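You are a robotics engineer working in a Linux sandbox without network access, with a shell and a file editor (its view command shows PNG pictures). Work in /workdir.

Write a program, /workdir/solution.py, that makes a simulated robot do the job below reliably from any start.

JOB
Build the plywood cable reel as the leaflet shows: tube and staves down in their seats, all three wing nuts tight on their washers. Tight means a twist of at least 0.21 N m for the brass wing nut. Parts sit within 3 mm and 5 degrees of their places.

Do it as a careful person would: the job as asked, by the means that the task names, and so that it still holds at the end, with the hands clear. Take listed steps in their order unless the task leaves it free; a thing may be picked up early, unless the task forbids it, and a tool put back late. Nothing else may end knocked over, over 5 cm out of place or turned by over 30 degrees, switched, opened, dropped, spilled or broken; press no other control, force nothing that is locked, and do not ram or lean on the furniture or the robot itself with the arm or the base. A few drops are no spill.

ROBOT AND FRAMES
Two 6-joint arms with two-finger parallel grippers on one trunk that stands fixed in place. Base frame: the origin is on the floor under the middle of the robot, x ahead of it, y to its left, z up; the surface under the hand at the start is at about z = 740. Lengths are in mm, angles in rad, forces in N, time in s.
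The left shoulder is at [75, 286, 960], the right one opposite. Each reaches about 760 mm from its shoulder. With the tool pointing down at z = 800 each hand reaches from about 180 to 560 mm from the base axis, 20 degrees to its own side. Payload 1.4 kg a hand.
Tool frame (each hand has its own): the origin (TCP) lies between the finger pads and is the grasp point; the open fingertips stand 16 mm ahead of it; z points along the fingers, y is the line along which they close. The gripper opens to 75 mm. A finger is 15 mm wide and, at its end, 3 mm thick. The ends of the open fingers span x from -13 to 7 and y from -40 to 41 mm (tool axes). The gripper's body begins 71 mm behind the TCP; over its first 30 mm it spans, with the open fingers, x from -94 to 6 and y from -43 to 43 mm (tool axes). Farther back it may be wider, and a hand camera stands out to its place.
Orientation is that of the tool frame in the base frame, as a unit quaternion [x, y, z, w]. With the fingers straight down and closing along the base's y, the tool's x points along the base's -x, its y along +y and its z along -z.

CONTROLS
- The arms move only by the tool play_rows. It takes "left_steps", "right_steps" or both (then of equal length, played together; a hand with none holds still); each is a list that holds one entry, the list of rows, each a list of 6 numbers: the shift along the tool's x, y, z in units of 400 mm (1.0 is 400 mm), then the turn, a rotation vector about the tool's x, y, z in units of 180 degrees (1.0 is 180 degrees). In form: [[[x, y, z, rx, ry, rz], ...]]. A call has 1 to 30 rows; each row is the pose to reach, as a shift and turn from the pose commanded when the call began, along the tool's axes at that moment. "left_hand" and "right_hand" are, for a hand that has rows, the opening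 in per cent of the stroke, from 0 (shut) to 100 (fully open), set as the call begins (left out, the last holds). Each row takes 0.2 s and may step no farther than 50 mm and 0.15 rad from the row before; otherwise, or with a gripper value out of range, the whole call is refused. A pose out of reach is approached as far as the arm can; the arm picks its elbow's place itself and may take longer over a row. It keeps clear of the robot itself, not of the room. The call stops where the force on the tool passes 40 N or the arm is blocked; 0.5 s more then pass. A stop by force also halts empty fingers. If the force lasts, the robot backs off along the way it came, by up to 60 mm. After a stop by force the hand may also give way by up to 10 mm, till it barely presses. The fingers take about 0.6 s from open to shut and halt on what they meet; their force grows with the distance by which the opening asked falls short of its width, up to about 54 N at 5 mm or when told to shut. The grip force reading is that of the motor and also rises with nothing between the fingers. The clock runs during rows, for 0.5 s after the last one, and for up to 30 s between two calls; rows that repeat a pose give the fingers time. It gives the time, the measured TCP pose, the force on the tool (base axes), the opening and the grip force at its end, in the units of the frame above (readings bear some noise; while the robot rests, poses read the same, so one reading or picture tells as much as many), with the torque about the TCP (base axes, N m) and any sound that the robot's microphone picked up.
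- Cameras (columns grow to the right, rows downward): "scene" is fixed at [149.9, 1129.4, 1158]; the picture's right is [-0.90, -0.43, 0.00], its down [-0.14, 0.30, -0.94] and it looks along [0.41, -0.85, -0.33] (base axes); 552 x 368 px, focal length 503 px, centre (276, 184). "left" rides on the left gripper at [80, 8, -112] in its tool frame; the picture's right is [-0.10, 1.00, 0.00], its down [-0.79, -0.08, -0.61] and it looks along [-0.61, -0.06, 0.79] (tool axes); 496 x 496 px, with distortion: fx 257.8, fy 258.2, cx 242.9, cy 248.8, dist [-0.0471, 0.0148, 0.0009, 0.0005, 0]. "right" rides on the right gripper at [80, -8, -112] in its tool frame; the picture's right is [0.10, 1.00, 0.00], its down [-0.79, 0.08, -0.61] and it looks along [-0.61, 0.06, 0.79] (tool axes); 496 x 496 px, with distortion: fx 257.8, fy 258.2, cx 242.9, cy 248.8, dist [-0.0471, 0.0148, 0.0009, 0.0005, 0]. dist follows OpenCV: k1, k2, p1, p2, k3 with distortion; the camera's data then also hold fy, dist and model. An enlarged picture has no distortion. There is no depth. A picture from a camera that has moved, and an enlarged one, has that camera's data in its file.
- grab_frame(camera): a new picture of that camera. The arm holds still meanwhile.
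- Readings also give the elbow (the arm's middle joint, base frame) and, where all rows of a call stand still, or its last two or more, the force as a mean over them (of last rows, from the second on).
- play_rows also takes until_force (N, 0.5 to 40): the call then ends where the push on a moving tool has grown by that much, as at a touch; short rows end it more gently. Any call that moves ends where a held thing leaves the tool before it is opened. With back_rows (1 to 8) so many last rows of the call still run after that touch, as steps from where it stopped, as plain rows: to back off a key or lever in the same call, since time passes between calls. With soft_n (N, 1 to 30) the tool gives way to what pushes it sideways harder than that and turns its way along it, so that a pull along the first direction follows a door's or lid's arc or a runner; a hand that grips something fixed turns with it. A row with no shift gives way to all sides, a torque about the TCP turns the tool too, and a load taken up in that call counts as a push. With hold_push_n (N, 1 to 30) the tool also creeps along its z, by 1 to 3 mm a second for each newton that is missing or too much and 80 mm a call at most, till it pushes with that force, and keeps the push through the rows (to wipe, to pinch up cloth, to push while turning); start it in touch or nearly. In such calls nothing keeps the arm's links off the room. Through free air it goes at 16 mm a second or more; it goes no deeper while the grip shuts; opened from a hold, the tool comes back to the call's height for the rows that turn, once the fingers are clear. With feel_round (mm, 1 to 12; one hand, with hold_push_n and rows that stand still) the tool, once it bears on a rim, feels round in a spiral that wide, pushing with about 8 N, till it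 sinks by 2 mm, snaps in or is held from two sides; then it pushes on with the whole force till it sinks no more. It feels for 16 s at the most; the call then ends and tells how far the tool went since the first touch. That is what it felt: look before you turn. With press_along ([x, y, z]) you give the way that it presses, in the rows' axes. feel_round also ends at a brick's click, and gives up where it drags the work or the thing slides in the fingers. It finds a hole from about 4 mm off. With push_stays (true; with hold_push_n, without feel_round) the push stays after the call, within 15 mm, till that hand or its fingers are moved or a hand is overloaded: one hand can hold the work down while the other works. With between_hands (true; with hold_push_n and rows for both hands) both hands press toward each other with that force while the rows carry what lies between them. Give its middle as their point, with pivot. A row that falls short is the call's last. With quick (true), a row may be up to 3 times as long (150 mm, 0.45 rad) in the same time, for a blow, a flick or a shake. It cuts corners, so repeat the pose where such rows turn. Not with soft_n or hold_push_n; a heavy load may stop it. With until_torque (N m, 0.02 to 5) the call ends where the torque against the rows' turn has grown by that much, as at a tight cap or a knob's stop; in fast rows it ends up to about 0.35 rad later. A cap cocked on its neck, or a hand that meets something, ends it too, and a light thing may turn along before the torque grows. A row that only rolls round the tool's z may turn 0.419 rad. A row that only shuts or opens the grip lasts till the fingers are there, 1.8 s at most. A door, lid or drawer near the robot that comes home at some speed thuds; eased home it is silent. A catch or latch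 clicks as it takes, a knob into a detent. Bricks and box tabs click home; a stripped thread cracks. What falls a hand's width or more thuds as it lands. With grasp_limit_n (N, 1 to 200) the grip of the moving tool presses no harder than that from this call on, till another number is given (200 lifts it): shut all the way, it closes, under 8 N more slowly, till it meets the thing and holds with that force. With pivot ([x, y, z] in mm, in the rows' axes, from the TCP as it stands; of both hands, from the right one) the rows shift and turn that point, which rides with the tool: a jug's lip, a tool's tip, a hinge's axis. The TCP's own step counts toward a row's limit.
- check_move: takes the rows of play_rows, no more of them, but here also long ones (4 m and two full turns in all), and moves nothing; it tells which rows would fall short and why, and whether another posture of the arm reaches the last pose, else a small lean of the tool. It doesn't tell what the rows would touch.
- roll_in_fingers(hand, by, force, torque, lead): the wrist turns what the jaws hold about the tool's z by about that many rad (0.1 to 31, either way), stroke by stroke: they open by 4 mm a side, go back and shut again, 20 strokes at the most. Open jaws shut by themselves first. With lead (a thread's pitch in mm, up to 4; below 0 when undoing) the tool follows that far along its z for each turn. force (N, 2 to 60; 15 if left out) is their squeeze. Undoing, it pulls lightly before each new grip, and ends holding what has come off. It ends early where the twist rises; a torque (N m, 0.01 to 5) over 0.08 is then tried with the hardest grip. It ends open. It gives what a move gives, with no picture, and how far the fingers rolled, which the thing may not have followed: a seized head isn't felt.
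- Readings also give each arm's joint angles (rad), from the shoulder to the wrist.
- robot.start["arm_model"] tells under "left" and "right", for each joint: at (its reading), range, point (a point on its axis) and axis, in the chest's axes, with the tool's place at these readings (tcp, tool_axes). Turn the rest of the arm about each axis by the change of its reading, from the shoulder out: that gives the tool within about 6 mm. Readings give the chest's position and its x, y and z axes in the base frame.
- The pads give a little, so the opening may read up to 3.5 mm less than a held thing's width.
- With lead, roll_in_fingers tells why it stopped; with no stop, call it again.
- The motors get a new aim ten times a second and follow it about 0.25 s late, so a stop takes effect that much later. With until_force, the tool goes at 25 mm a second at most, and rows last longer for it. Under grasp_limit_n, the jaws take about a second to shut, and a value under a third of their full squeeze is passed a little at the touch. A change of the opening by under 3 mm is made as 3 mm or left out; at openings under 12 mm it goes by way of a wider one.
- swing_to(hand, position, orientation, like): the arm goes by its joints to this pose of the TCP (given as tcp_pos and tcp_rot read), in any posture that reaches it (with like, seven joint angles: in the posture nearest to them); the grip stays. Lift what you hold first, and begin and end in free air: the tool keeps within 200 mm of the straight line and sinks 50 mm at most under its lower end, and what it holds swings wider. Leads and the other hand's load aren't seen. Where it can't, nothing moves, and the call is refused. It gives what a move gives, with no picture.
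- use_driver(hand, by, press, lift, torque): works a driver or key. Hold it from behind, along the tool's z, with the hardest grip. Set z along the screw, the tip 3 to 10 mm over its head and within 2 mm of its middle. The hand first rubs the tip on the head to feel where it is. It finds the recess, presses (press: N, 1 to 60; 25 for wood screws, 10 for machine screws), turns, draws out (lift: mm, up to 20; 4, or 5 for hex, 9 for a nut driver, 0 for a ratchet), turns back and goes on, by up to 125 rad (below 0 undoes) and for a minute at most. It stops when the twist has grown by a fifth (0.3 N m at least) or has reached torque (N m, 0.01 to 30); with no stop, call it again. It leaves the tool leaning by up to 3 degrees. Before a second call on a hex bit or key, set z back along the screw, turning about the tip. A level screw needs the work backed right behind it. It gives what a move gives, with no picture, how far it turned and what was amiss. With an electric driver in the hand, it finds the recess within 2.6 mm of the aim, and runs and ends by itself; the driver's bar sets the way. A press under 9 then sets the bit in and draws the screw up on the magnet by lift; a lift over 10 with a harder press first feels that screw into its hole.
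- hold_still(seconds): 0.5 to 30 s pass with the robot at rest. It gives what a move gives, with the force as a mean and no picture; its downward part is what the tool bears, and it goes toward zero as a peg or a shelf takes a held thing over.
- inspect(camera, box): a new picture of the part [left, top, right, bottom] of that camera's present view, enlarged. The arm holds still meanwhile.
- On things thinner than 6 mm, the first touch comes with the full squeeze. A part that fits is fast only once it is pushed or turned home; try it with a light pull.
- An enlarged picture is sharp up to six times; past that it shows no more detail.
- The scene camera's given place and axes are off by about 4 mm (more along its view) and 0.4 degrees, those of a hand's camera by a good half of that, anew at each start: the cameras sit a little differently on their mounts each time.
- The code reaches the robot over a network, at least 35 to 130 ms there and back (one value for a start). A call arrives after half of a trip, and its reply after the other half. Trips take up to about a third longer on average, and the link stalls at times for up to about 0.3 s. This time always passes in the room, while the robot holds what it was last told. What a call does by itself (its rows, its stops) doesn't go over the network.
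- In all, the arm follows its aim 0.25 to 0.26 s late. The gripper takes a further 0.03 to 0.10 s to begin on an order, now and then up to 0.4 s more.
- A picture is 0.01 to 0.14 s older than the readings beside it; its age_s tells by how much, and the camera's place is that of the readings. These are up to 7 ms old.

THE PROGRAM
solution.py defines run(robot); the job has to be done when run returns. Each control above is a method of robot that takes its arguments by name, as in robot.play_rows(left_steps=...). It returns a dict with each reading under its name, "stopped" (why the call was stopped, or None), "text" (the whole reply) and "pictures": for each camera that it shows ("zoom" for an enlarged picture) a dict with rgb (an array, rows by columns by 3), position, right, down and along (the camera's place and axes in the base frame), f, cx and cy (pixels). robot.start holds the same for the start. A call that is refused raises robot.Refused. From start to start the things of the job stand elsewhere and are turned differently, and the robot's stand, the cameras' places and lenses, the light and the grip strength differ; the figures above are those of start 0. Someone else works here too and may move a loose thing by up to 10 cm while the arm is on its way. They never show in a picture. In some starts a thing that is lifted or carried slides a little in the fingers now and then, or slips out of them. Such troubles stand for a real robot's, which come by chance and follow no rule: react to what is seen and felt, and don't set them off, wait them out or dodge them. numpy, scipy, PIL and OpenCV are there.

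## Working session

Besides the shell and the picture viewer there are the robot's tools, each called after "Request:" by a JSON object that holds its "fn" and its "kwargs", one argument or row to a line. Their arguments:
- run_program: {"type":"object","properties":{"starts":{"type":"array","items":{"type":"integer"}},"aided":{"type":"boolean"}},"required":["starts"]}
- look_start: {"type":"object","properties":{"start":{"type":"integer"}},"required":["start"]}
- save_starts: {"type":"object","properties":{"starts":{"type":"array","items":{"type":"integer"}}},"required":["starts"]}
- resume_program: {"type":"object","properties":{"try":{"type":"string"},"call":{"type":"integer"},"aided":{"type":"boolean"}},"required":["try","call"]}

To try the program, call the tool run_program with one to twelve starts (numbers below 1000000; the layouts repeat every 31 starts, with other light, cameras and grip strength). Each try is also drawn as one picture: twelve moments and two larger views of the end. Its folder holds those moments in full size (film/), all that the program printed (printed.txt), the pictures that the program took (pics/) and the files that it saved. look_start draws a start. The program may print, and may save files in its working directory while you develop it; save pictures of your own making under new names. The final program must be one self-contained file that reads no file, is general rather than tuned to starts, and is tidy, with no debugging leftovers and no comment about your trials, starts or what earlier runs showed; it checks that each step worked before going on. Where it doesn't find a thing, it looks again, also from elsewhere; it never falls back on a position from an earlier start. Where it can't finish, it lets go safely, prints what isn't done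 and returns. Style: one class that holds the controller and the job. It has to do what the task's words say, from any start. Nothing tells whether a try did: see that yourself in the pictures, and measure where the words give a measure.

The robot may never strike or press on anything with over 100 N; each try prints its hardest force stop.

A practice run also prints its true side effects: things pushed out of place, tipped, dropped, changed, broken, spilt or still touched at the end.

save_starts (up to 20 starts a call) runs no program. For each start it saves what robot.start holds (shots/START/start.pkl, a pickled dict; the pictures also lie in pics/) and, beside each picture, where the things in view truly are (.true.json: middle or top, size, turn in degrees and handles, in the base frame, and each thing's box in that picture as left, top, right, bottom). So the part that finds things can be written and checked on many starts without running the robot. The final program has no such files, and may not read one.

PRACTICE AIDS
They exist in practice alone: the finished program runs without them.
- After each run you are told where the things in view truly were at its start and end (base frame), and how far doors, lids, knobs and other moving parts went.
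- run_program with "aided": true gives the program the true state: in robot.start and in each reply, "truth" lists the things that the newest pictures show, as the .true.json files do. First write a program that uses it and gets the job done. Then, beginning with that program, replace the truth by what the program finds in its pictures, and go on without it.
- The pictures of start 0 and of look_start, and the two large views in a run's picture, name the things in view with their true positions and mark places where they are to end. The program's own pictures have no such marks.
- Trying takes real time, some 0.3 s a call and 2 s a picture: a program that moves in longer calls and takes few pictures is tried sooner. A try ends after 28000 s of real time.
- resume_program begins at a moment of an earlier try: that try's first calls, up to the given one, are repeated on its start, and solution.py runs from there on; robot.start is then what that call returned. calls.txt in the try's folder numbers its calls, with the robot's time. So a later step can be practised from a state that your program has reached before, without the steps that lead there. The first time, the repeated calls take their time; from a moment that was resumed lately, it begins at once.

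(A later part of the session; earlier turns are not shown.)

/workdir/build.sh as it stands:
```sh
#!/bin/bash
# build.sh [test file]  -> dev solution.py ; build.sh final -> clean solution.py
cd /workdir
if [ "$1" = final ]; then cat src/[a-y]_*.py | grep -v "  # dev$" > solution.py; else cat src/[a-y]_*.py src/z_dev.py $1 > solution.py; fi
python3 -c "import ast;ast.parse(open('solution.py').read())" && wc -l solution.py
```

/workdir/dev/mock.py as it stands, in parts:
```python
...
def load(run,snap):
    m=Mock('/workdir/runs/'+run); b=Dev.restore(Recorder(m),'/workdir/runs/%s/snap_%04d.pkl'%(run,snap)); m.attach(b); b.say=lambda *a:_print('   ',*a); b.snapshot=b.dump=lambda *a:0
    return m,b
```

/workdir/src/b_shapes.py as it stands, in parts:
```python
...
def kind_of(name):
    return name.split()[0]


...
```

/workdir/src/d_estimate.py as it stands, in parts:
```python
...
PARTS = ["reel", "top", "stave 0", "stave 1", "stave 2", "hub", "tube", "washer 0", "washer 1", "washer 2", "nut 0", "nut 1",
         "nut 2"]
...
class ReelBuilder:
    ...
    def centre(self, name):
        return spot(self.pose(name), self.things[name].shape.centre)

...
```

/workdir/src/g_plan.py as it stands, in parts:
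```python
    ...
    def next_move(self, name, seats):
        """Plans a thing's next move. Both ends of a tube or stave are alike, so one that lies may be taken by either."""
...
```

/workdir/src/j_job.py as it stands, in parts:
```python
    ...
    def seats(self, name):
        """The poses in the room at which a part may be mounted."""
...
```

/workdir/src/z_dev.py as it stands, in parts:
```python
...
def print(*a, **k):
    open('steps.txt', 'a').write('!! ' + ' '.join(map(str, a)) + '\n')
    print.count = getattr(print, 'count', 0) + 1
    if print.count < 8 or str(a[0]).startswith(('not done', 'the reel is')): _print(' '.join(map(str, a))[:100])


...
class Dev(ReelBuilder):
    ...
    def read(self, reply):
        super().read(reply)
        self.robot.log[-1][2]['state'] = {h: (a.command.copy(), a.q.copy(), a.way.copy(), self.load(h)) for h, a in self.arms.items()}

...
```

```bash
cd /workdir; cat src/j_job.py; cat src/i_nuts.py
```

```text
    # ------------------------------------------------------------ the job

    def survey_pictures(self, sway=0.0):
        """Pictures of the whole table, from the empty hands high above it and from the scene camera."""
        views, hands = [], [hand for hand in SIDE if not self.arms[hand].held]
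        for stations in zip(*(SURVEY_STATIONS[hand] for hand in hands)):
            paths = {}
            for hand, (heading, radius, height, lean, roll) in zip(hands, stations):
                goal = arm_joints(pointing(polar(radius, heading + sway, height - 960), heading + sway, lean, roll))
                paths[hand] = self.paced(np.array([self.arms[hand].q, goal]), 30, 15)
            self.play(paths, opening=75)
            views += [self.shoot(hand) for hand in hands]
        return views + [self.shoot("scene")]

    def stances(self, name, fallen):
        """The ways in which a thing may lie: its rest, the height of its floor, and how loose its tilt is."""
        kind = kind_of(name)
        rests, deck = self.shapes[kind].rests, TABLE + PLY
        if fallen and self.things["top"].seat is not None:
            deck = self.pose("top")[2, 3]
        if kind == "flange":
            return [(rests[0], deck - PLY, 0.004)]
        if kind == "top":
            floors = [TABLE + REST_HEIGHT] + fallen * [TABLE + 5, deck + 125, deck + ROD_TOP - 8]
            return [(rests[0], floor, 0.12) for floor in floors]
        if kind in ("washer", "nut"):
            floors = [TABLE + 2, TABLE + 10] + ([deck + 1] if deck > TABLE + PLY else [])
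            usual = [(rest, floor, 0.04) for floor in floors for rest in rests] + [(rests[0], TABLE + 3, 0.3)]
            return [(rests[0], TABLE + BOARD + RIB, 0.01)] * (kind == "washer") + usual
        if kind == "reel" or not fallen:
            return [(rests[0], TABLE, 0.002 if kind == "reel" else 0.004)]
        beds = (TABLE + 2, 0.07), (TABLE + 10, 0.15), (deck + 6, 0.12)
        return [(rest, floor, tilt) for floor, tilt in beds for rest in rests]

    def survey(self):
        """Finds the parts, if need be from more places, and maps the table. What stays hidden is searched for later."""
        views = []
        for sway in (0.0, -0.15, 0.15):
            views += self.survey_pictures(sway)
            for name in PARTS:
                if name not in self.others(None) and not self.find(views, name, self.stances(name, False)):
                    self.register(name, shift(450, 0, TABLE), np.ones(6))
                    self.things[name].lost = True
                if name == "washer 2":
                    self.place_board()
            if not any(thing.lost for thing in self.things.values()):
                break
        if self.things["top"].lost:
            raise Trouble("the top flange is nowhere to be seen")
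        self.map_table(views)
        for k, place in enumerate(ROD_PLACES):
            self.register(f"rod {k}", shift(*place + ROD_TOP * UP), [0.2, 0.2, 0.4, 0.002, 0.002, 0.001], "reel")

    def seats(self, name):
        """The poses in the room at which a part may be mounted."""
        kind = kind_of(name)
        yaws = {"stave": np.zeros(1), "top": THIRDS, "hub": THIRDS}.get(kind, HEADINGS)
        places = [EYE]
        if kind == "stave":
            places = turn("z", THIRDS + PI / 3)
        elif kind in ("washer", "nut"):
            places = [shift(*self.nodes[f"rod {k}"].pose[:2, 3]) for k in range(3)]
        taken = [thing.seat for thing in self.things.values() if thing.kind == kind and thing.seat is not None]
        seats = np.array([shift(z=SEATINGS[kind].height) @ place @ turn("z", yaw) for place in places for yaw in yaws])
        centre = self.shapes[kind].centre
        return self.pose("reel") @ seats[[all(norm(spot(seat, centre) - spot(other, centre)) > 20 for other in taken)
                                          for seat in seats]]

    def choose_station(self):
        """The nearest free place for the reel at which the left hand can turn a nut on each rod, and what is in the way."""
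        here, base = self.centre("reel")[:2], self.nodes["left base"].pose[:2, 3]
        places = np.vstack([here, np.stack(np.meshgrid(np.arange(280, 560, 8.0), np.arange(-60, 460, 8.0)), -1).reshape(-1, 2)])
        drags, radii = norm(places - here), norm(places - base)
        sweeps = np.where(drags > 0, SWEEP - 20 + np.minimum(drags / 6, 20), 0)
        farthest = norm(places[:, None] - here + carry(self.pose("reel"), ROD_PLACES)[:, :2] - base).max(1)
        costs = drags / 60 + (np.maximum(farthest - FARTHEST_ROD, 0) / 9) ** 2 + (np.maximum(330 - radii, 0) / 20) ** 2
        costs += 2 * (drags > 0) + (np.maximum(140 - self.inland[map_cells(places)], 0) / 15) ** 2 * (drags > 0)
        costs += np.where(self.off_rest[map_cells(places)] < sweeps, 1000, 0)
        blockers = {}
        for name in self.others("reel"):
            if self.nodes[name].parent is None:
                outline = carry(self.pose(name), self.things[name].shape.outline)[:, None, :2]
                overlap = sweeps - segment_distance(outline, here, places).min(0)
                if kind_of(name) in ("board", "washer", "top"):
                    costs += (np.maximum(overlap, 0) / 3) ** 2
                else:
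                    blockers[name] = overlap > 0
                    costs += 4 * blockers[name]
        best = costs.argmin()
        return places[best], [name for name, blocks in blockers.items() if blocks[best]]

    def drag_reel(self, place):
        """Pulls the reel over the table by one of its rods."""
        bare = all(thing.seat is None for thing in self.things.values())
        grasps = [grasp for grasp in self.shapes["reel"].grasps if grasp.final == bare]
        poses = np.array([grasp.pose for grasp in grasps])
        start, way = self.pose("reel"), np.r_[place - self.centre("reel")[:2], 0]
        leading = unit((start @ poses - start)[:, :2, 3]) @ unit(way[:2])
        costs = {hand: 4 * (1 - leading) + sum(self.move_cost(hand, "reel", shift(*share * way) @ start, poses, grasps[0].opening)
                                               for share in (0, 0.5, 1.1)) for hand in SIDE}
        hand = min(SIDE, key=lambda hand: costs[hand].min())
        if np.isinf(costs[hand].min()):
            raise Trouble("no way to pull the reel")
        grasp = grasps[costs[hand].argmin()]
        if self.grasp(hand, "reel", grasp):
            before = self.pose(hand)
            try:
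                self.glide(hand, [shift(*way + 6 * unit(way)) @ before], step=5, free=False, press=1.5)
            finally:
                pose = shift(*(self.pose(hand) - before)[:2, 3]) @ self.pose("reel")
                self.anchor("reel", None, pose, self.room_spread("reel", pose, 3 + norm(way) / 20, 0.5, 0.002, norm(way) / 600))
                self.arms[hand].way_out = self.approach("reel", self.pose(hand), EYE)[1::-1]
            self.release(hand, grasp.opening)
            self.withdraw(hand)
            if not self.look(hand, [self.cover()])[self.cover()]:
                self.locate_reel()

    def station_reel(self):
        """Brings the bottom flange to where the left hand can work all three rods from above."""
        for _ in range(5):
            try:
                if self.things["reel"].lost:
                    self.locate_reel()
                place, blockers = self.choose_station()
                if norm(place - self.centre("reel")[:2]) < 14:
                    break
                self.kept = self.centre("reel")[:2], place
                for name in blockers:
                    self.bring(name, to_seat=False)
                self.drag_reel(place)
            except MISHAPS as trouble:
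                print(trouble)
                self.recover()
            finally:
                self.kept = None
        self.stationed = True

    def shaded(self, name):
        """Whether neither hand could get at a thing once the top flange is on."""
        pose, costs = self.lying(name), []
        grasps = [grasp for grasp in self.things[name].shape.grasps if pose[2, :3] @ grasp.up > 0.97]
        tools = np.stack(self.approach(name, pose, np.array([grasp.pose for grasp in grasps])), 1)
        for margin in (0, 30):
            self.register("top shadow", shift(z=SEATINGS["top"].height + margin), np.full(6, 1e-3), "reel")
            costs.append([self.path_cost(hand, tools, grasps[-1].opening, PARTS[1:]) for hand in SIDE])
        del self.things["top shadow"]
        return np.max(costs, 0).min() > 7

    def clear_shade(self):
        """Moves the nuts that the finished reel would put out of reach."""
        for name in self.others(None):
            if kind_of(name) == "nut" and self.shaded(name):
                try:
                    self.bring(name, to_seat=False)
                except Trouble as trouble:
                    print(trouble)

    def do_step(self, kind):
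        """Mounts all parts of a kind, the nearest first. One that gives trouble is tried again after the others."""
        names = sorted((name for name in PARTS if kind_of(name) == kind), key=lambda name: self.centre(name)[0])
        for last_round in (False, True):
            for name in names:
                if not self.things[name].checked:
                    try:
                        self.bring(name)
                    except Trouble as trouble:
                        if last_round or any(arm.held for arm in self.arms.values()):
                            raise
                        print(trouble)

    def finish(self):
        """Sets down what is still in a hand and takes both hands clear."""
        for hand, arm in self.arms.items():
            try:
                self.recover()
                if arm.held:
                    self.put_back(hand)
                self.park(hand)
            except MISHAPS as trouble:
                print(trouble)

    def build(self):
        try:
            for hand in SIDE:
                self.resync(hand)
            self.survey()
            self.station_reel()
            self.clear_shade()
            for kind in SEATINGS:
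                self.do_step(kind)
        except (*MISHAPS, self.robot.Refused) as trouble:
            print(trouble)
        self.finish()
        undone = [name for name in PARTS[1:] if name not in self.things or not self.things[name].checked]
        print("not done: " + ", ".join(undone) if undone else "the reel is built and its nuts are tight")


def run(robot):
    ReelBuilder(robot).build()
    # ------------------------------------------------------------ wing nuts

    def swing(self, hand, rod, height, angles, grasp):
        """The joint readings at which the tool holds a nut on a rod, at a height over the rod's tip and at some angles."""
        return self.solve(hand, self.pose(rod) @ shift(z=height) @ turn("z", angles) @ grasp)

    def nut_state(self, name, rod):
        """The height of a nut over a rod's tip, and its angle."""
        pose = invert(self.pose(rod)) @ self.pose(name)
        return pose[2, 3], np.arctan2(pose[1, 0], pose[0, 0])

    def start_thread(self, hand, name, rod, focus):
        """Turns the held nut on the rod's tip with a light push. Gives whether it has sunk onto the thread."""
        grasp, (height, start) = invert(self.nodes[name].pose), self.nut_state(name, rod)
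        path = self.swing(hand, rod, height, start - np.linspace(0, PI, 13), grasp)
        for _ in range(2):
            self.play({hand: path}, free=False, press=4, focus=focus)
            self.look(hand, ["hub", name], carry(self.pose(rod), polar(35, HEADINGS)))
            self.note_step(name, "started", self.nut_state(name, rod)[0])  # dev
            if self.nut_state(name, rod)[0] < -3.8:
                return True
            self.play({hand: path[::-1]}, free=False, press=4, focus=focus)
        return False

    def stroke_range(self, hand, rod, grasp):
        """The angles between which the hand can turn a nut on a rod."""
        angles = np.arange(0, 4 * PI, 0.03)
        runs = ndimage.label(joint_slack(self.swing(hand, rod, -8, angles, grasp)) > 0.04)[0]
        angles = angles[runs == np.bincount(runs, minlength=2)[1:].argmax() + 1]
        if len(angles) < 80:
            raise Trouble(f"the hand can't turn a nut on the {rod}")
        return max(angles[0], (angles[0] + angles[-1] - PI) / 2), angles[-1]

    def watch_nut(self, hand, name, turned):
        """Sees where a nut has got to after it was turned by some angle."""
        rod = self.nodes[name].parent
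        height, angle = self.nut_state(name, rod)
        pose = shift(z=max(NUT_HOME, height - turned * PITCH / (2 * PI))) @ turn("z", angle - turned)
        self.anchor(name, rod, pose, [0.15, 0.15, 0.4, 0.006, 0.006, 0.25])
        return self.look_at_nut(hand, name)

    def look_at_nut(self, hand, name):
        washers = [other for other in self.others(name) if kind_of(other) == "washer"]
        points = carry(self.pose(self.nodes[name].parent), polar(45, HEADINGS))
        return self.look(hand, ["top", "hub", *washers, name], points)[name]

    def wrist_twist(self, hand):
        """The torque with which the wrist turns what it holds clockwise, less the wrist's own friction."""
        arm = self.arms[hand]
        lag, friction = (STIFFNESS[5] * (command - arm.q)[5] for command in (arm.command, self.lead(hand, arm.q, 1.0)))
        return (lag + arm.torque[2]) / 2 - friction

    def tighten(self, hand, name):
        """Turns a nut that is started on its rod until the twist is well above what is asked, and sees that it is down."""
        arm, rod = self.arms[hand], self.nodes[name].parent
        low, high = self.stroke_range(hand, rod, self.things[name].shape.grasps[0].pose)
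        if norm((self.pose(hand) - self.pose(rod))[:3, 3]) > 35:
            angle = self.square_angle(name, high)
            self.travel(hand, shift(z=HOVER) @ self.nut_tool(name, angle), WING_CLEARANCE)
            self.look_at_nut(hand, name)
            self.glide(hand, [shift(z=25) @ self.nut_tool(name, angle)])
        try:
            turned = self.run_down(hand, name, low, high)
        finally:
            arm.way_out, arm.clear = [shift(z=lift) @ self.pose(hand) for lift in (25, HOVER)], WING_CLEARANCE
        self.release(hand, WING_CLEARANCE)
        self.withdraw(hand)
        self.watch_nut(hand, name, turned)
        if self.nut_state(name, rod)[0] > NUT_HOME + 1.2:
            raise Trouble(f"the {name} binds above its washer")
        self.things[name].checked = True

    def nut_tool(self, name, angles):
        """The poses of the tool that hold a nut low on its boss at some angles, with the fingertips clear of the washer."""
        rod = self.nodes[name].parent
        height = max(self.nut_state(name, rod)[0] + 0.5, NUT_HOME + 2)
        return self.pose(rod) @ shift(z=height) @ turn("z", angles) @ self.things[name].shape.grasps[0].pose

    def square_angle(self, name, high, turned=0.0):
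        """The angle near the start of a stroke at which the jaws shut square to the wings, once these have turned on."""
        angle = self.nut_state(name, self.nodes[name].parent)[1] - turned
        return min(high, high + 0.7 - (high + 0.7 - angle) % PI)

    def run_down(self, hand, name, low, high):
        """Turns a nut by strokes between two angles, at the end in short steps. Gives how far the last stroke went."""
        thing, rod = self.things[name], self.nodes[name].parent

        def hand_angle():
            pose = invert(self.pose(rod) @ turn("z", high - PI / 2)) @ self.pose(hand) @ invert(thing.shape.grasps[0].pose)
            return high - PI / 2 + np.arctan2(pose[1, 0], pose[0, 0])

        def swing_to(goal, **options):
            angles = np.linspace(now, goal, int(abs(goal - now) / 0.4) + 2)
            self.play({hand: self.solve(hand, self.nut_tool(name, angles[1:]))}, **options)
            return goal

        def check_grip():
            if self.arms[hand].opening < 8.5:
                raise Trouble(f"the fingers slip off the {name}")

        now, turned, twist_now, unseen, slips = hand_angle(), 0.0, 0.0, 0, 0
        for _ in range(30):
            self.release(hand, WING_CLEARANCE)
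            now = swing_to(self.square_angle(name, high, turned), quick=True)
            unseen = 0 if self.watch_nut(hand, name, turned) else unseen + 1
            if unseen > 1:
                thing.seat, thing.lost = None, True
                raise Trouble(f"the {name} is not on its rod")
            if abs(self.square_angle(name, high) - now) > 0.25:
                now = swing_to(self.square_angle(name, high), quick=True)
            self.settle(hand, self.nut_tool(name, now), (2.0, 1.2, 0.06, 0.3), FINGERTIP * UP, tries=2)
            start, height = now, self.nut_state(name, rod)[0]
            try:
                self.set_jaws(hand, 0, NUT_GRIP)
                check_grip()
                if height > NUT_HOME + 1.6 * PITCH:
                    now = swing_to(low, free=False, quick=True, press=4)
                while now > low + 0.01 and twist_now < TIGHT:
                    step = np.clip((TIGHT + 0.06 - twist_now) / NUT_STIFFNESS, 0.15, 0.8)
                    now = swing_to(max(low, now - step), free=False, press=4)
                    check_grip()
                    twist_now = self.wrist_twist(hand)
                    self.note_step(name, "twist", twist_now, self.arms[hand].opening)  # dev
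            except Trouble:
                now, slips = hand_angle(), slips + 1
                if slips > 5:
                    raise
            turned = start - now
            self.note_step(name, "stroke", height, turned, self.arms[hand].opening)  # dev
            if twist_now >= TIGHT:
                return turned
        raise Trouble(f"the {name} doesn't come tight")
```

```bash
cd /workdir; cat dev/p5.py; cat dev/ps.py; cat dev/mock.py; head -5 src/f_move.py; tail -c 200 src/e_look.py | cat -A | tail -3
```

```text
# kinematic dry run of the planner on a survey snapshot
exec(open('/workdir/dev/replay.py').read())
class R: n=0; t=0
print=_print
def park(b,h): b.arms[h].q=arm_joints(pointing(polar(250,0.6*SIDE[h],40),0.6*SIDE[h],0.2))
RT=[]
def go(b,h,tool,opening):
    park(b,OTHER[h]); q=b.solve(h,tool); t0=time.time(); rows=b.route(h,q,opening); RT.append((time.time()-t0,len(rows))); b.arms[h].q=q; return len(rows)
def bring(b,name,seat=True):
    out=[]; t0=time.time(); th=b.things[name]
    for it in range(6):
        m=b.next_move(name,b.seats(name) if seat else None); 
        if it==0: c=b.chain[0][2]
        h=m.hand; g=m.grasp
        a=b.approach(name,b.lying(name),g.pose); n1=go(b,h,a[0],g.opening)
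        b.anchor(name,h,invert(g.pose),np.ones(6)); b.arms[h].held=name; th.grasp=g
        tool=b.entry(name,m.place)[0]@g.pose if m.last and seat else b.approach(name,m.place,g.pose)[0]
        n2=go(b,h,tool,g.width or 20); b.arms[h].held=None
        lean=np.degrees(np.arccos(-a[0][2,2])); lean2=np.degrees(np.arccos(-tool[2,2]))
        out.append('%s%s(%.0f>%.0f,%d,%d)'%(h[0].upper(),'~' if g.width is None else '',lean,lean2,n1,n2))
        b.anchor(name,None,m.result,np.ones(6)); b.arms[h].q=b.solve(h,b.approach(name,b.entry(name,m.place)[-1] if m.last and seat else m.place,g.pose)[0])
        if m.last:
            if seat: b.reparent(name,'reel'); th.seat=b.nodes[name].pose
            break
    return '%s %.0f %s %.0fs'%(name,c,' '.join(out),time.time()-t0)
for s in map(int,sys.argv[1:]):
    seed,s=divmod(s,100)
    b=Dev.restore(R(),glob.glob(f'/workdir/snaps/{s}/*.pkl')[0]); o=[]; b.say=lambda *a:0; s<12 and b.place_board()
    if seed:
        rng=np.random.default_rng(seed*100+s); b.rng=rng
        for h,a in b.arms.items(): a.errors[0]=rng.normal(size=6)*JOINT_ERROR_SPREAD[0]; b.nodes[h+' base'].pose=shift(60,300*SIDE[h],960)@twist(rng.normal(size=6)*[5,5,4,0.01,0.014,0.005])
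        cells=np.stack(np.meshgrid(*MAP_AXES,[800],indexing='ij'),-1)[:,:,0]
        area=(b.off_back<0)&~np.any([b.things[n].shape.distance(carry(invert(b.pose(n)),cells))<50 for n in b.things if kind_of(n)=='stave'],0)
        b.off_back=(ndimage.distance_transform_edt(~area)-ndimage.distance_transform_edt(area))*MAP_STEP
    place,blk=b.choose_station(); b.kept=(b.centre('reel')[:2],place)
    for name in blk:
        try: o.append(bring(b,name,False))
        except Trouble as e: o.append('!!! %s'%e)
    b.nodes['reel'].pose[:2,3]=place; b.kept=None
    for name in b.others(None):
        if kind_of(name)=='nut' and b.shaded(name):
            try: o.append('SHADE '+bring(b,name,False))
            except Trouble as e: o.append('!!! shade %s'%e)
    for name in ['tube','stave 0','stave 1','stave 2','top','hub','washer 0','washer 1','washer 2','nut 0','nut 1','nut 2']:
        try: o.append(bring(b,name))
        except Trouble as e:
            o.append('!!! %s %s'%(name,e)); 
            for a in b.arms.values(): a.held=None
            b.anchor(name,None,b.seats(name)[0],np.ones(6)); b.reparent(name,'reel'); b.things[name].seat=b.nodes[name].pose
    print(s,' | '.join(o),flush=True)
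    print(s,'routes: max %.1fs mean %.2fs rows %.1f'%(max(r[0] for r in RT),np.mean([r[0] for r in RT]),np.mean([r[1] for r in RT]))); RT.clear()
import sys,re
for l in open('/tmp/pa.txt').readlines()+open('/tmp/pb.txt').readlines():
    if 'routes' in l: continue
    p=l.strip().split(' | '); s=p[0].split()[0]; p[0]=p[0][len(s)+1:]
    def cost(x):
        m=re.match(r'[a-z]+ (?:\d )?(\d+) ',x); return int(m[1]) if m else 99
    o=[re.sub(r',\d+,\d+\)',')',x) for x in p if cost(x)>(52 if 'nut' in x else 21) or '>7' in x and 'stave' in x or '>57) 0' in x]
    if o: print(s,' | '.join(o))
# kinematic mock robot with stale pictures: smoke test of the trouble paths.  mock.py run snap what
exec(open('/workdir/dev/replay.py').read())
os.makedirs('/tmp/mock',exist_ok=True); os.chdir('/tmp/mock'); print=_print
class Mock:
    class Refused(Exception): pass
    def __init__(self,run,b=None):
        self.start=pickle.load(open(run+'/log.pkl','rb'))['start']; self.t=0; self.grip=None
    def attach(self,b):
        self.b=b; self.q={h:a.command.copy() for h,a in b.arms.items()}; self.o={h:a.opening for h,a in b.arms.items()}
    def tool(self,h): return self.b.arms[h].base@arm_frames(self.q[h])[6]
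    def reply(self):
        r=dict(stopped=None,text='',t=self.t,pictures={})
        for h,side in SIDE.items():
            q=self.q[h]*[-side,1,1,1,side,-side]+np.array([0,0,PI/2,0,PI/2,0])
            r.update({h+'_joint angles':np.insert(q,2,0).tolist(),h+'_tcp_pos':self.tool(h)[:3,3].tolist(),h+'_opening':self.o[h],h+'_ft_torque':[0,0,0.1]})
        return r
    def play_rows(self,**k):
        for h in SIDE:
            if h+'_steps' in k:
                rows=np.array(k[h+'_steps'][0]); assert 1<=len(rows)<=30 and np.isfinite(rows).all(); self.t+=0.5+0.2*len(rows)
                self.q[h]=arm_joints(arm_frames(self.q[h])[6]@twist(rows[-1]*[400,400,400,PI,PI,PI]))
                if h+'_hand' in k:
                    self.o[h]=k[h+'_hand']*.75
                    if self.grip and self.o[h]==0: self.o[h]=self.grip()
        return self.reply()
    def swing_to(self,hand,position,orientation):
        T=shift(*position); T[:3,:3]=Rotation.from_quat(orientation).as_matrix(); self.q[hand]=arm_joints(invert(self.b.arms[hand].base)@T); return self.reply()
    def pic(self,camera):
        p=dict(self.start['pictures'][camera])
        if camera in SIDE:
            T=self.tool(camera)@self.b.arms[camera].mount; p.update(position=T[:3,3],right=T[:3,0],down=T[:3,1],along=T[:3,2])
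        return p
    def grab_frame(self,camera): return dict(self.reply(),pictures={camera:self.pic(camera)})
    def inspect(self,camera,box):
        assert box[2]>box[0] and box[3]>box[1] and min(box)>=0; return dict(self.reply(),pictures={'zoom':self.pic(camera)})
def load(run,snap):
    m=Mock('/workdir/runs/'+run); b=Dev.restore(Recorder(m),'/workdir/runs/%s/snap_%04d.pkl'%(run,snap)); m.attach(b); b.say=lambda *a:_print('   ',*a); b.snapshot=b.dump=lambda *a:0
    return m,b
    # ------------------------------------------------------------ moving

    def solve(self, hand, tools):
        """The joint readings at which the tool truly stands at a pose, or at each of many."""
        true = arm_joints(invert(self.nodes[hand + " base"].pose) @ tools)
            self.nodes[other].pose = after @ invert(before) @ self.nodes[other].pose$
            self.loosen(other, self.room_spread(other, self.pose(other), 2, 0, 0, 0))$
        return True$
```

```bash
cd /workdir; grep -n -B2 "^    # -----" solution.py | cut -c1-110; grep -n -B2 "^# -----" solution.py | cut -c1-100; (timeout 500 python3 dev/p5.py 124 > /tmp/pa.txt 2>&1 &) ; timeout 500 python3 dev/p5.py 117 > /tmp/pb.txt 2>&1; sleep 5; cat /tmp/pa.txt /tmp/pb.txt
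```

```text
808-            self.lenses[camera] = make_view(camera, picture)
809-
810:    # ------------------------------------------------------------ the estimate
--
916-        return q + slope.T @ np.linalg.solve(slope @ slope.T + 350.0 ** 2 * np.eye(3) / 4, reply[hand + "_
917-
918:    # ------------------------------------------------------------ looking
--
1115-        self.anchor(name, parent, pose, spread)
1116-
1117:    # ------------------------------------------------------------ finding things
--
1355-            self.loosen(other, self.room_spread(other, self.pose(other), 2, 0, 0, 0))
1356-        return True
1357:    # ------------------------------------------------------------ moving
--
1592-        self.move(hand, self.solve(hand, tool), opening)
1593-
1594:    # ------------------------------------------------------------ planning
--
1885-        return [seat @ shift(z=8) @ turn("z", -angle) for angle in np.linspace(0, PI, 6)]
1886-
1887:    # ------------------------------------------------------------ handling
--
2159-        raise Trouble(f"the {name} could not be brought to its place")
2160-
2161:    # ------------------------------------------------------------ mounting
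--
2260-        thing.checked = True
2261-
2262:    # ------------------------------------------------------------ wing nuts
--
2390-        raise Trouble(f"the {name} doesn't come tight")
2391-
2392:    # ------------------------------------------------------------ the job
23-
24-
25:# ---------------------------------------------------------------- rigid motions
--
103-
104-
105:# ---------------------------------------------------------------- the arm
--
186-
187-
188:# ---------------------------------------------------------------- solids
--
298-
299-
300:# ---------------------------------------------------------------- the parts
--
461-
462-
463:# ---------------------------------------------------------------- the gripper
--
497-
498-
499:# ---------------------------------------------------------------- pictures
--
704-
705-
706:# ---------------------------------------------------------------- the controller and the job
17 tube 11 L(69>69,15,15) L(0>0,13,24) 9s | stave 0 15 R(57>57,13,13) L(29>29,18,19) 1s | stave 1 13 L(72>72,24,26) L(14>14,14,16) 1s | stave 2 14 R(29>29,19,12) L(29>29,18,12) 1s | top 2 L(30>29,15,13) 0s | hub 9 L(54>54,15,16) 0s | washer 0 16 L(23>23,11,12) 3s | washer 1 19 L(43>43,13,11) 2s | washer 2 16 L(34>34,11,12) 1s | nut 0 21 R(0>87,10,18) L(15>15,13,14) 6s | nut 1 21 R(0>87,14,23) L(15>15,13,11) 6s | nut 2 22 R(0>87,12,18) L(15>15,14,15) 6s
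17 routes: max 0.2s mean 0.05s rows 15.1
```

```bash
cd /workdir; cat src/g_plan.py
```

```text
    # ------------------------------------------------------------ planning

    def arm_balls(self, hand, q, opening, as_read=False):
        """Balls (x, y, z, radius) that cover the arm for each of many joint readings: truly, or as the robot has it."""
        base = self.arms[hand].base if as_read else self.nodes[hand + " base"].pose
        frames = [base @ frame for frame in arm_frames(q if as_read else self.true_joints(hand, q))]
        gripper = gripper_balls(hand, round(opening))
        places = [carry(frames[6], gripper[:, :3])] + [spot(frames[i], np.array(at))[:, None] for i, at, _ in ARM_BALLS]
        radii = np.r_[gripper[:, 3], [radius for _, _, radius in ARM_BALLS]]
        return np.dstack([np.concatenate(places, 1), np.tile(radii, (len(q), 1))])

    def gaps(self, hand, q, opening, ignore=(), held=None, both_arms=False):
        """The least gap between the arm and each obstacle (rows), for each of many joint readings (columns)."""
        tools = self.nodes[hand + " base"].pose @ arm_frames(self.true_joints(hand, q))[6]
        balls = self.arm_balls(hand, q, opening)
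        places, radii = balls[..., :3], balls[..., 3]
        radii = radii + 0.04 * np.clip(norm(places - spot(tools, FINGERTIP * UP)[:, None]) - 15, 0, 300)
        outer = np.r_[np.ones(balls.shape[1] - len(ARM_BALLS)), [link > 2 for link, _, _ in ARM_BALLS]] > 0
        guarded = self.arm_balls(hand, q, opening, as_read=True)[:, outer]
        gaps = [(norm(np.maximum(guarded[..., [0, 2]] - GUARD_CORNER, 0)) - guarded[..., 3]).min(1),
                (places[..., 0] - radii - PLATFORM_FRONT)[:, outer].min(1),
                (norm(np.maximum(np.abs(places[..., :2]) - TRUNK_CORNER, 0)) - radii).min(1)]
        if held is not None:
            outline = self.things[held].shape.outline
            points = carry(tools @ self.nodes[held].pose, outline[::len(outline) // 150 + 1])
            places, radii = np.concatenate([places, points], 1), np.c_[radii, np.zeros(points.shape[:2])]
            gaps.append(points[..., 0].min(1) - PLATFORM_FRONT)
        cells, heights = map_cells(places), places[..., 2] - TABLE
        rest = np.maximum(self.off_rest[cells], heights - REST_HEIGHT * ("top" not in ignore))
        fields = [heights, rest, self.off_back[cells] + 10]
        names = [name for name in self.others(held) if not {name, self.nodes[name].parent} & {hand, *ignore}]
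        bounds = np.array([np.r_[self.centre(name), self.things[name].shape.radius] for name in names]).reshape(-1, 4)
        if both_arms:
            other, arm = OTHER[hand], self.arms[OTHER[hand]]
            balls = self.arm_balls(other, arm.q[None], arm.opening)[0]
            bounds = np.vstack([bounds, balls[-len(ARM_BALLS) - 1:] + [0, 0, 0, 10],
                                np.r_[spot(self.pose(other), np.array([-30, 0, -45])), 92]])
        rough = cdist(bounds[:, :3], places.reshape(-1, 3)).reshape(-1, *radii.shape) - radii
        nearest = rough.min(2) - bounds[:, 3:]
        for i, name in enumerate(names):
            if nearest[i].min() < 45:
                near, field = rough[i] < bounds[i, 3] + 45, np.full(radii.shape, 45.0)
                field[near] = self.things[name].shape.distance(carry(invert(self.pose(name)), places[near])) - radii[near]
                nearest[i] = field.min(1)
        return np.vstack([gaps, [(field - radii).min(1) for field in fields], nearest])

    def route(self, hand, goal, opening):
        """Rows of joint readings that lead through free air to the goal."""
        arm = self.arms[hand]
        ends = np.array([arm.q, goal])

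        def room(q):
            return self.gaps(hand, q, opening, held=arm.held, both_arms=True).min(0)

        def length(a, b):
            return norm((a - b) * JOINT_LEVERS)

        least = np.minimum(0.6 * room(ends), room(ends) - 1.5)

        def lack(q):
            return np.minimum(gap, (least + 0.12 * length(q[:, None], ends)).min(1)) - room(q)

        lifts = np.array([[0, -1, 0, 1, 0, 0], [0, -1, 1, 0, 0, 0], [0, -1, 0.5, 0.5, 0, 0], [0, -0.5, -0.5, 1, 0, 0]])
        detours = (np.array([0.1, 0.22, 0.4, 0.7])[:, None, None] * lifts).reshape(-1, 6)
        rises = arm_joints(shift(z=[40, 80, 130, 180])[:, None] @ arm_frames(ends)[6]).reshape(-1, 6)
        vias = usual = np.vstack([rises, *(np.linspace(*ends, 4)[:, None] + detours)])
        for gap in TRANSIT_GAP * np.array([1, 0.85, 0.7, 0.5, 0.3]):
            vias = np.clip(vias[np.isfinite(vias).all(1)], LOWEST + 0.06, HIGHEST - 0.06)
            nodes = np.vstack([ends, vias[lack(vias) <= 0]])
            costs, checked = length(nodes[:, None], nodes) + 30, set()
            while True:
                distances, before = dijkstra(costs, indices=0, return_predecessors=True)
                if np.isinf(distances[1]) or len(checked) > 300:
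                    break
                chain = [1]
                while chain[0]:
                    chain.insert(0, before[chain[0]])
                legs = [leg for leg in zip(chain, chain[1:]) if leg not in checked]
                if not legs:
                    return self.paced(nodes[chain])
                for a, b in legs:
                    checked.add((a, b))
                    steps = np.linspace(nodes[a], nodes[b], int(length(nodes[a], nodes[b]) / 14) + 4)[1:-1]
                    lacks = lack(steps)
                    if lacks.max() > 0:
                        worst, scaled = steps[lacks.argmax()] * JOINT_LEVERS, nodes * JOINT_LEVERS
                        costs[segment_distance(worst, scaled[:, None], scaled) < 4 + 1.5 * lacks.max()] = np.inf
                        costs[:, [node for node in (a, b) if node > 1]] += 15
                        break
            jolts = twist(self.rng.normal(size=(50, 2, 6)) * [45, 45, 45, 0.15, 0.15, 0.15] * self.rng.random((50, 2, 1)) * 2)
            vias = np.vstack([usual, usual + self.rng.normal(size=usual.shape) * [0.3, 0.2, 0.2, 0.3, 0.3, 0.3],
                              *arm_joints(shift(z=40) @ arm_frames(ends)[6] @ jolts)])
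        raise Trouble(f"no free way for the {hand} arm")

    def lying(self, name):
        """The pose by which a loose thing is grasped; a nut or a tipped washer counts as lying squarely on what bears it."""
        pose, shape = self.pose(name), self.things[name].shape
        if kind_of(name) != "nut" and (kind_of(name) != "washer" or pose[2, 2] > 0.975):
            return pose
        return standing(shape, pose, nearest_rest(shape, pose), self.floor_under(name, self.centre(name)))

    def approach(self, name, pose, grasp):
        """Poses of the tool on the way to a grasp of the thing at a pose."""
        tool = pose @ grasp
        back = pose[..., :3, 2] if self.things[name].kind == "top" else unit(UP - tool[..., :3, 2])
        return [shift(*(back * distance).T) @ tool for distance in (HOVER, 0.4 * HOVER, 0)]

    def entry(self, name, seat):
        """The poses through which a part goes into its seat."""
        steps = SEATINGS[self.things[name].kind].entry
        return [seat @ shift(out, 0, up) for out, up in steps]

    def path_cost(self, hand, tools, opening, ignore=()):
        """What it costs to pass through each of many series of tool poses: near obstacles or near the joints' ends."""
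        q = self.solve(hand, tools)
        slack = joint_slack(q).min(1)
        costs, fine = np.full(len(tools), np.inf), slack > 0.035
        if fine.any():
            gaps = self.gaps(hand, q[fine].reshape(-1, 6), opening, ignore).reshape(-1, fine.sum(), tools.shape[1]).min(2)
            crowding = 3 * (np.clip(1 - gaps / 10, 0, 2) ** 2).sum(0)
            costs[fine] = np.where(gaps.min(0) > -1.2, crowding + strain(q[fine]).max(1), np.inf)
        return costs

    def room_at(self, places, name):
        """How far level places are from the table's edges, the rest, the way kept for the reel and other things."""
        cells = map_cells(places)
        rooms = [self.inland[cells], self.off_rest[cells]]
        for other in self.others(name):
            if self.nodes[other].parent is None:
                outline = carry(self.pose(other), self.things[other].shape.outline)[:, :2]
                planes = ConvexHull(outline).equations
                rooms.append((places[..., :2] @ planes[:, :2].T + planes[:, 2]).max(-1))
        if self.kept is not None:
            rooms.append(segment_distance(places[..., :2], *self.kept) - SWEEP)
        return np.min(rooms, 0)

    def spots(self, name):
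        """Where a thing may be set down: the poses as released, the poses it then comes to, and their costs."""
        thing = self.things[name]
        shape, yaws = thing.shape, turn("z", HEADINGS[::2] + self.rng.uniform(0, PI / 6))
        rests = shape.rests[:1]
        if nearest_rest(shape, self.pose(name)) is not rests[0]:
            rests = rests + [nearest_rest(shape, self.pose(name))]
        attitudes = np.vstack([yaws @ rest for rest in rests])
        places = np.c_[self.rng.uniform((250, -480), (580, 520), (900, 2)), np.full(900, TABLE)]
        room = self.room_at(places, name) - min(norm(carry(rest, shape.outline)[:, :2]).max() for rest in rests)
        if shape.radius < 30:
            station = self.centre("reel")[:2] if self.kept is None else self.kept[1]
            room = np.minimum(room, norm(places[:, :2] - station) - 225)
        fees = 3 * np.clip(1 - room / 70, 0, 1) + norm(places - self.centre(name)) / 300
        chosen = []
        for i in np.argsort(fees):
            if room[i] > 14 and len(chosen) < 45 and all(norm(places[i] - places[j]) > 45 for j in chosen):
                chosen.append(i)
        gets = (shift(*places[chosen].T)[:, None] @ attitudes).reshape(-1, 4, 4)
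        fits = self.room_at(carry(gets, thin(shape.outline, 12)), name).min(1) > 12
        gets, fees = gets[fits], np.repeat(fees[chosen], len(attitudes))[fits]
        puts = shift(z={"washer": RIB, "nut": 4}.get(thing.kind, 0)) @ gets
        if thing.kind == "nut" and self.things["top"].seat is not None:
            places = polar(100.0, (THIRDS[:, None] + [0.6, 1.05, 1.5]).ravel())
            upright = self.pose("top") @ (shift(*places.T)[:, None] @ turn("z", HEADINGS)).reshape(-1, 4, 4)
            for tilt in (0.0, 0.2, 0.32, 0.45):
                tilted = upright @ shift(7) @ turn("y", tilt) @ shift(-7)
                puts, gets = np.vstack([puts, tilted]), np.vstack([gets, upright])
                fees = np.r_[fees, np.full(len(upright), 8 * tilt)]
        return puts, gets, fees

    def plan(self, name, seats):
        """The first move of the cheapest chain of picks and puts that brings a thing to one of the seats.

        Without seats, any free spot will do. Gives the hand, the grasp, the pose to bring it to, and whether that ends it.
        """
        thing, holder = self.things[name], self.nodes[name].parent
        grasps, hands = list(thing.shape.grasps), list(SIDE)
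        if holder in SIDE:
            pose = shift(*thing.grasp.floor * 2 * thing.grasp.up) @ invert(self.nodes[name].pose)
            grasps.append(SimpleNamespace(**{**vars(thing.grasp), "pose": pose}))
        puts, gets, fees = self.spots(name)
        staging = 0 if seats is None else len(puts)
        if seats is None:
            reach = np.min([norm((puts - self.nodes[hand + " base"].pose)[:, :2, 3]) for hand in SIDE], 0)
            fees = fees + np.maximum(reach - 440, 0) / 20
        else:
            puts, fees = np.vstack([puts, seats]), np.r_[fees, np.zeros(len(seats))]
        gets = np.vstack([self.lying(name)[None], gets[:staging]])
        poses, ups, floors, finals, costs = (np.array([getattr(grasp, key) for grasp in grasps])
                                             for key in ("pose", "up", "floor", "final", "cost"))
        rough = np.array([grasp.width is None for grasp in grasps])
        get_costs, put_costs = (np.array([self.reach_cost(hand, nodes[:, None] @ poses) for hand in hands])
                                for nodes in (gets, puts))
        if thing.kind == "nut" and seats is not None:
            put_costs[:, staging:] += [self.reach_cost(hand, self.stroke(seats)[-1][:, None] @ poses) for hand in hands]
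        get_costs[:, floors & (gets[:, 2, :3] @ ups.T < 0.97)] = np.inf
        put_costs[:, rough & (puts[:, 2, :3] @ ups.T < 0.99)] = np.inf
        if seats is not None:
            put_costs[:, staging:, ~finals] = np.inf
        balks = np.outer([8.0 * thing.balks.count(hand) for hand in hands], np.arange(len(puts)) >= staging)[..., None]
        np.add.at(costs, thing.failed, 10.0)
        get_checked, put_checked = np.zeros(get_costs.shape, bool), np.zeros(put_costs.shape, bool)
        if holder in SIDE:
            get_costs[:, 0], get_costs[..., -1], get_checked[:, 0] = np.inf, np.inf, True
            get_costs[hands.index(holder), 0, -1] = 0

        openings = np.array([grasp.opening for grasp in grasps])

        def check(table, checked, totals, places, first_seat):
            """Puts the full cost in the place of the quick guess, for the moves that lie on the cheapest chains."""
            totals = np.where(checked, np.inf, totals).ravel()
            picks = np.argpartition(totals, 50)[:50]
            h, node, g = np.unravel_index(picks[np.isfinite(totals[picks])], table.shape)
            sorts = np.c_[h, openings[g], node >= first_seat, rough[g]]
            for side, *sort in np.unique(sorts, axis=0):
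                batch = (sorts == [side, *sort]).all(1)
                table[h[batch], node[batch], g[batch]] = self.move_cost(
                    hands[int(side)], name, places[node[batch]], poses[g[batch]], *sort)
            checked[h, node, g] = True

        for _ in range(250):
            values = fees + np.where(np.arange(len(puts)) < staging, np.inf, 0.0)
            reached = np.r_[0, np.full(staging, np.inf)]
            for _ in range(4):
                onward = put_costs + balks + values[:, None]
                totals = get_costs + costs + onward.min(1)[:, None]
                values[:staging] = fees[:staging] + totals[:, 1:].min((0, 2)) + REGRASP_COST
                holding = ((reached[:, None] + get_costs).min(1) + costs)[:, None]
                reached[1:] = fees[:staging] + (holding + put_costs[:, :staging]).min((0, 2)) + REGRASP_COST
            if np.isinf(totals[:, 0].min()):
                break
            chain, node = [], 0
            while not chain or chain[-1][3] < staging and len(chain) < 5:
                h, g = np.unravel_index(totals[:, node].argmin(), totals[:, node].shape)
                chain.append((h, g, node, onward[h, :, g].argmin()))
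                node = chain[-1][3] + 1
            if all(get_checked[h, node, g] and put_checked[h, target, g] for h, g, node, target in chain):
                h, g, _, target = chain[0]
                self.chain = [(hands[h], g, round(totals[h, node, g], 1), puts[target][:3, 3].round()) for h, g, node, target in chain]  # dev
                return SimpleNamespace(hand=hands[h], grasp=grasps[g], index=g, place=puts[target], last=target >= staging,
                                       result=gets[target + 1] if target < staging else puts[target], cost=totals[h, 0, g])
            check(get_costs, get_checked, reached[:, None] + totals, gets, np.inf)
            check(put_costs, put_checked, holding + onward, puts, np.inf if seats is None else staging)
        return None

    def next_move(self, name, seats):
        """Plans a thing's next move. Both ends of a tube or stave are alike, so one that lies may be taken by either."""
        thing, node = self.things[name], self.nodes[name]
        moves = [(self.plan(name, seats), node.pose)]
        if thing.kind in ("tube", "stave") and node.parent is None and abs(node.pose[2, 2]) < 0.7:
            node.pose = node.pose @ shift(z=thing.shape.high[2]) @ turn("x", PI)
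            moves.append((self.plan(name, seats), node.pose))
        move, pose = min(moves, key=lambda pair: pair[0].cost if pair[0] else np.inf)
        if len(moves) > 1:
            self.anchor(name, None, pose, self.room_spread(name, pose, 2, 1.5, 0.03, 0.03))
        if move is None:
            thing.lost = node.parent not in SIDE
            raise Trouble(f"no way to move the {name}")
        return move

    def reach_cost(self, hand, tools):
        """A quick guess of what it costs to hold the tool at each of many poses."""
        true = arm_joints(invert(self.nodes[hand + " base"].pose) @ tools)
        q = true - self.arms[hand].errors[0]
        return np.where((joint_slack(q) > 0.02) & (spot(tools, FINGERTIP * UP)[..., 2] > TABLE - 2), strain(q), np.inf)

    def move_cost(self, hand, name, pose, grasps, opening, seated=False, rough=False):
        """What it costs to come to a thing at a pose, or to its seat, with each of some grasps and to leave it again.

        As a last resort, the fingers of a rough grasp may come down on the board or brush other nuts.
        """
        entry = self.entry(name, pose) if seated else [pose]
        tools = np.stack([step @ grasps for step in entry[:-1]] + self.approach(name, entry[-1], grasps), 1)
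        costs = self.path_cost(hand, tools, opening, [name]) + self.own_cost(name, grasps, opening)
        if rough:
            low = [name, "board", "ribs"] + [other for other in self.others(name) if kind_of(other) == "nut"]
            costs = np.minimum(costs, 30 + self.path_cost(hand, tools, opening, low))
        if seated:
            costs += (np.maximum(norm((pose - self.nodes[hand + " base"].pose)[:, :2, 3]) - 480, 0) / 40) ** 2
        if seated and self.things[name].kind in ("tube", "stave"):
            costs += 40 * np.maximum(np.arccos(-tools[:, -1, 2, 2].clip(-1, 1)) - 0.5, 0) ** 2
        if self.things[name].kind == "washer" and not rough:
            costs += self.path_cost(hand, tools[:, -1:], 22, [name])
        if seated and self.things[name].kind == "nut":
            costs += self.path_cost(hand, np.stack([step @ grasps for step in self.stroke(pose)], 1), opening, [name])
        return costs

    def own_cost(self, name, grasps, opening):
        """Infinite where the open gripper would touch the thing that it is to grasp."""
        balls = gripper_balls("left", round(opening))
        gaps = self.things[name].shape.distance(carry(grasps, balls[:, :3])) - balls[:, 3]
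        return np.where(gaps.min(1) > -1.2, 0.0, np.inf)

    def stroke(self, seat):
        """The poses of a nut during its first half turn onto the thread."""
        return [seat @ shift(z=8) @ turn("z", -angle) for angle in np.linspace(0, PI, 6)]
```

```bash
cd /workdir; echo >> src/e_look.py; cat /tmp/pa.txt; cat > /tmp/w1.py <<'E'
exec(open('/workdir/dev/mock.py').read())
m,b=load('044_start86',558)
for n in PARTS: print(n,b.nodes[n].parent,b.centre(n).round(),b.things[n].lost,b.things[n].checked)
for n in PARTS:
    if kind_of(n)=='washer' and not b.things[n].checked:
        t0=time.time()
        try:
            mv=b.next_move(n,b.seats(n)); print(n,b.chain,time.time()-t0)
        except Trouble as e: print(n,e,time.time()-t0)
E
timeout 400 python3 /tmp/w1.py 2>&1 | tail -24
```

```text
24 SHADE nut 1 45 R~(17>17,15,14) 2s | tube 11 L(57>57,15,16) 5s | stave 0 4 L(29>29,12,19) 1s | stave 1 14 R(43>43,16,8) L(29>29,20,12) 1s | stave 2 2 L(29>29,14,24) 1s | top 1 L(20>20,11,11) 0s | hub 5 L(48>49,18,13) 0s | washer 0 16 L(34>34,14,12) 4s | washer 1 16 L(34>34,11,9) 3s | washer 2 16 L(34>34,10,11) 2s | nut 0 24 R(0>95,32,22) L(15>15,11,14) 8s | nut 1 18 R(15>15,12,10) L(15>15,19,18) 8s | nut 2 46 R~(46>46,18,6) R(0>95,17,25) L(15>15,11,11) 12s
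24 routes: max 0.4s mean 0.06s rows 14.8
reel None [436. 268. 746.] False False
top reel [434. 271. 877.] False True
stave 0 reel [394. 312. 809.] False True
stave 1 reel [490. 283. 808.] False True
stave 2 reel [416. 214. 809.] False True
hub reel [433. 270. 886.] False True
tube reel [433. 269. 814.] False True
washer 0 right [439.   5. 797.] False False
washer 1 None [440.  51. 757.] False False
washer 2 reel [401. 305. 886.] False True
nut 0 None [317. 136. 746.] False False
nut 1 None [515. -12. 746.] False False
nut 2 None [ 449. -280.  743.] False False
    plan washer 0 r288/72 l212/27
washer 0 [('right', np.int64(288), np.float64(71.6), array([ 335., -133.,  748.])), ('left', np.int64(212), np.float64(26.8), array([420., 224., 886.]))] 2.5038342475891113
    plan washer 1 l143/18
washer 1 [('left', np.int64(143), np.float64(17.9), array([420., 224., 886.]))] 1.3462202548980713
```

```bash
cd /workdir; ./build.sh dev/t_all.py; cat dev/t_all.py; mkdir -p bak; cp -r src bak/045
```

```text
2737 solution.py
def run(robot):
    b = Dev(Recorder(robot))
    try:
        b.build()
    except Exception:
        traceback.print_exc(limit=-4)
    finally:
        b.dump()
```

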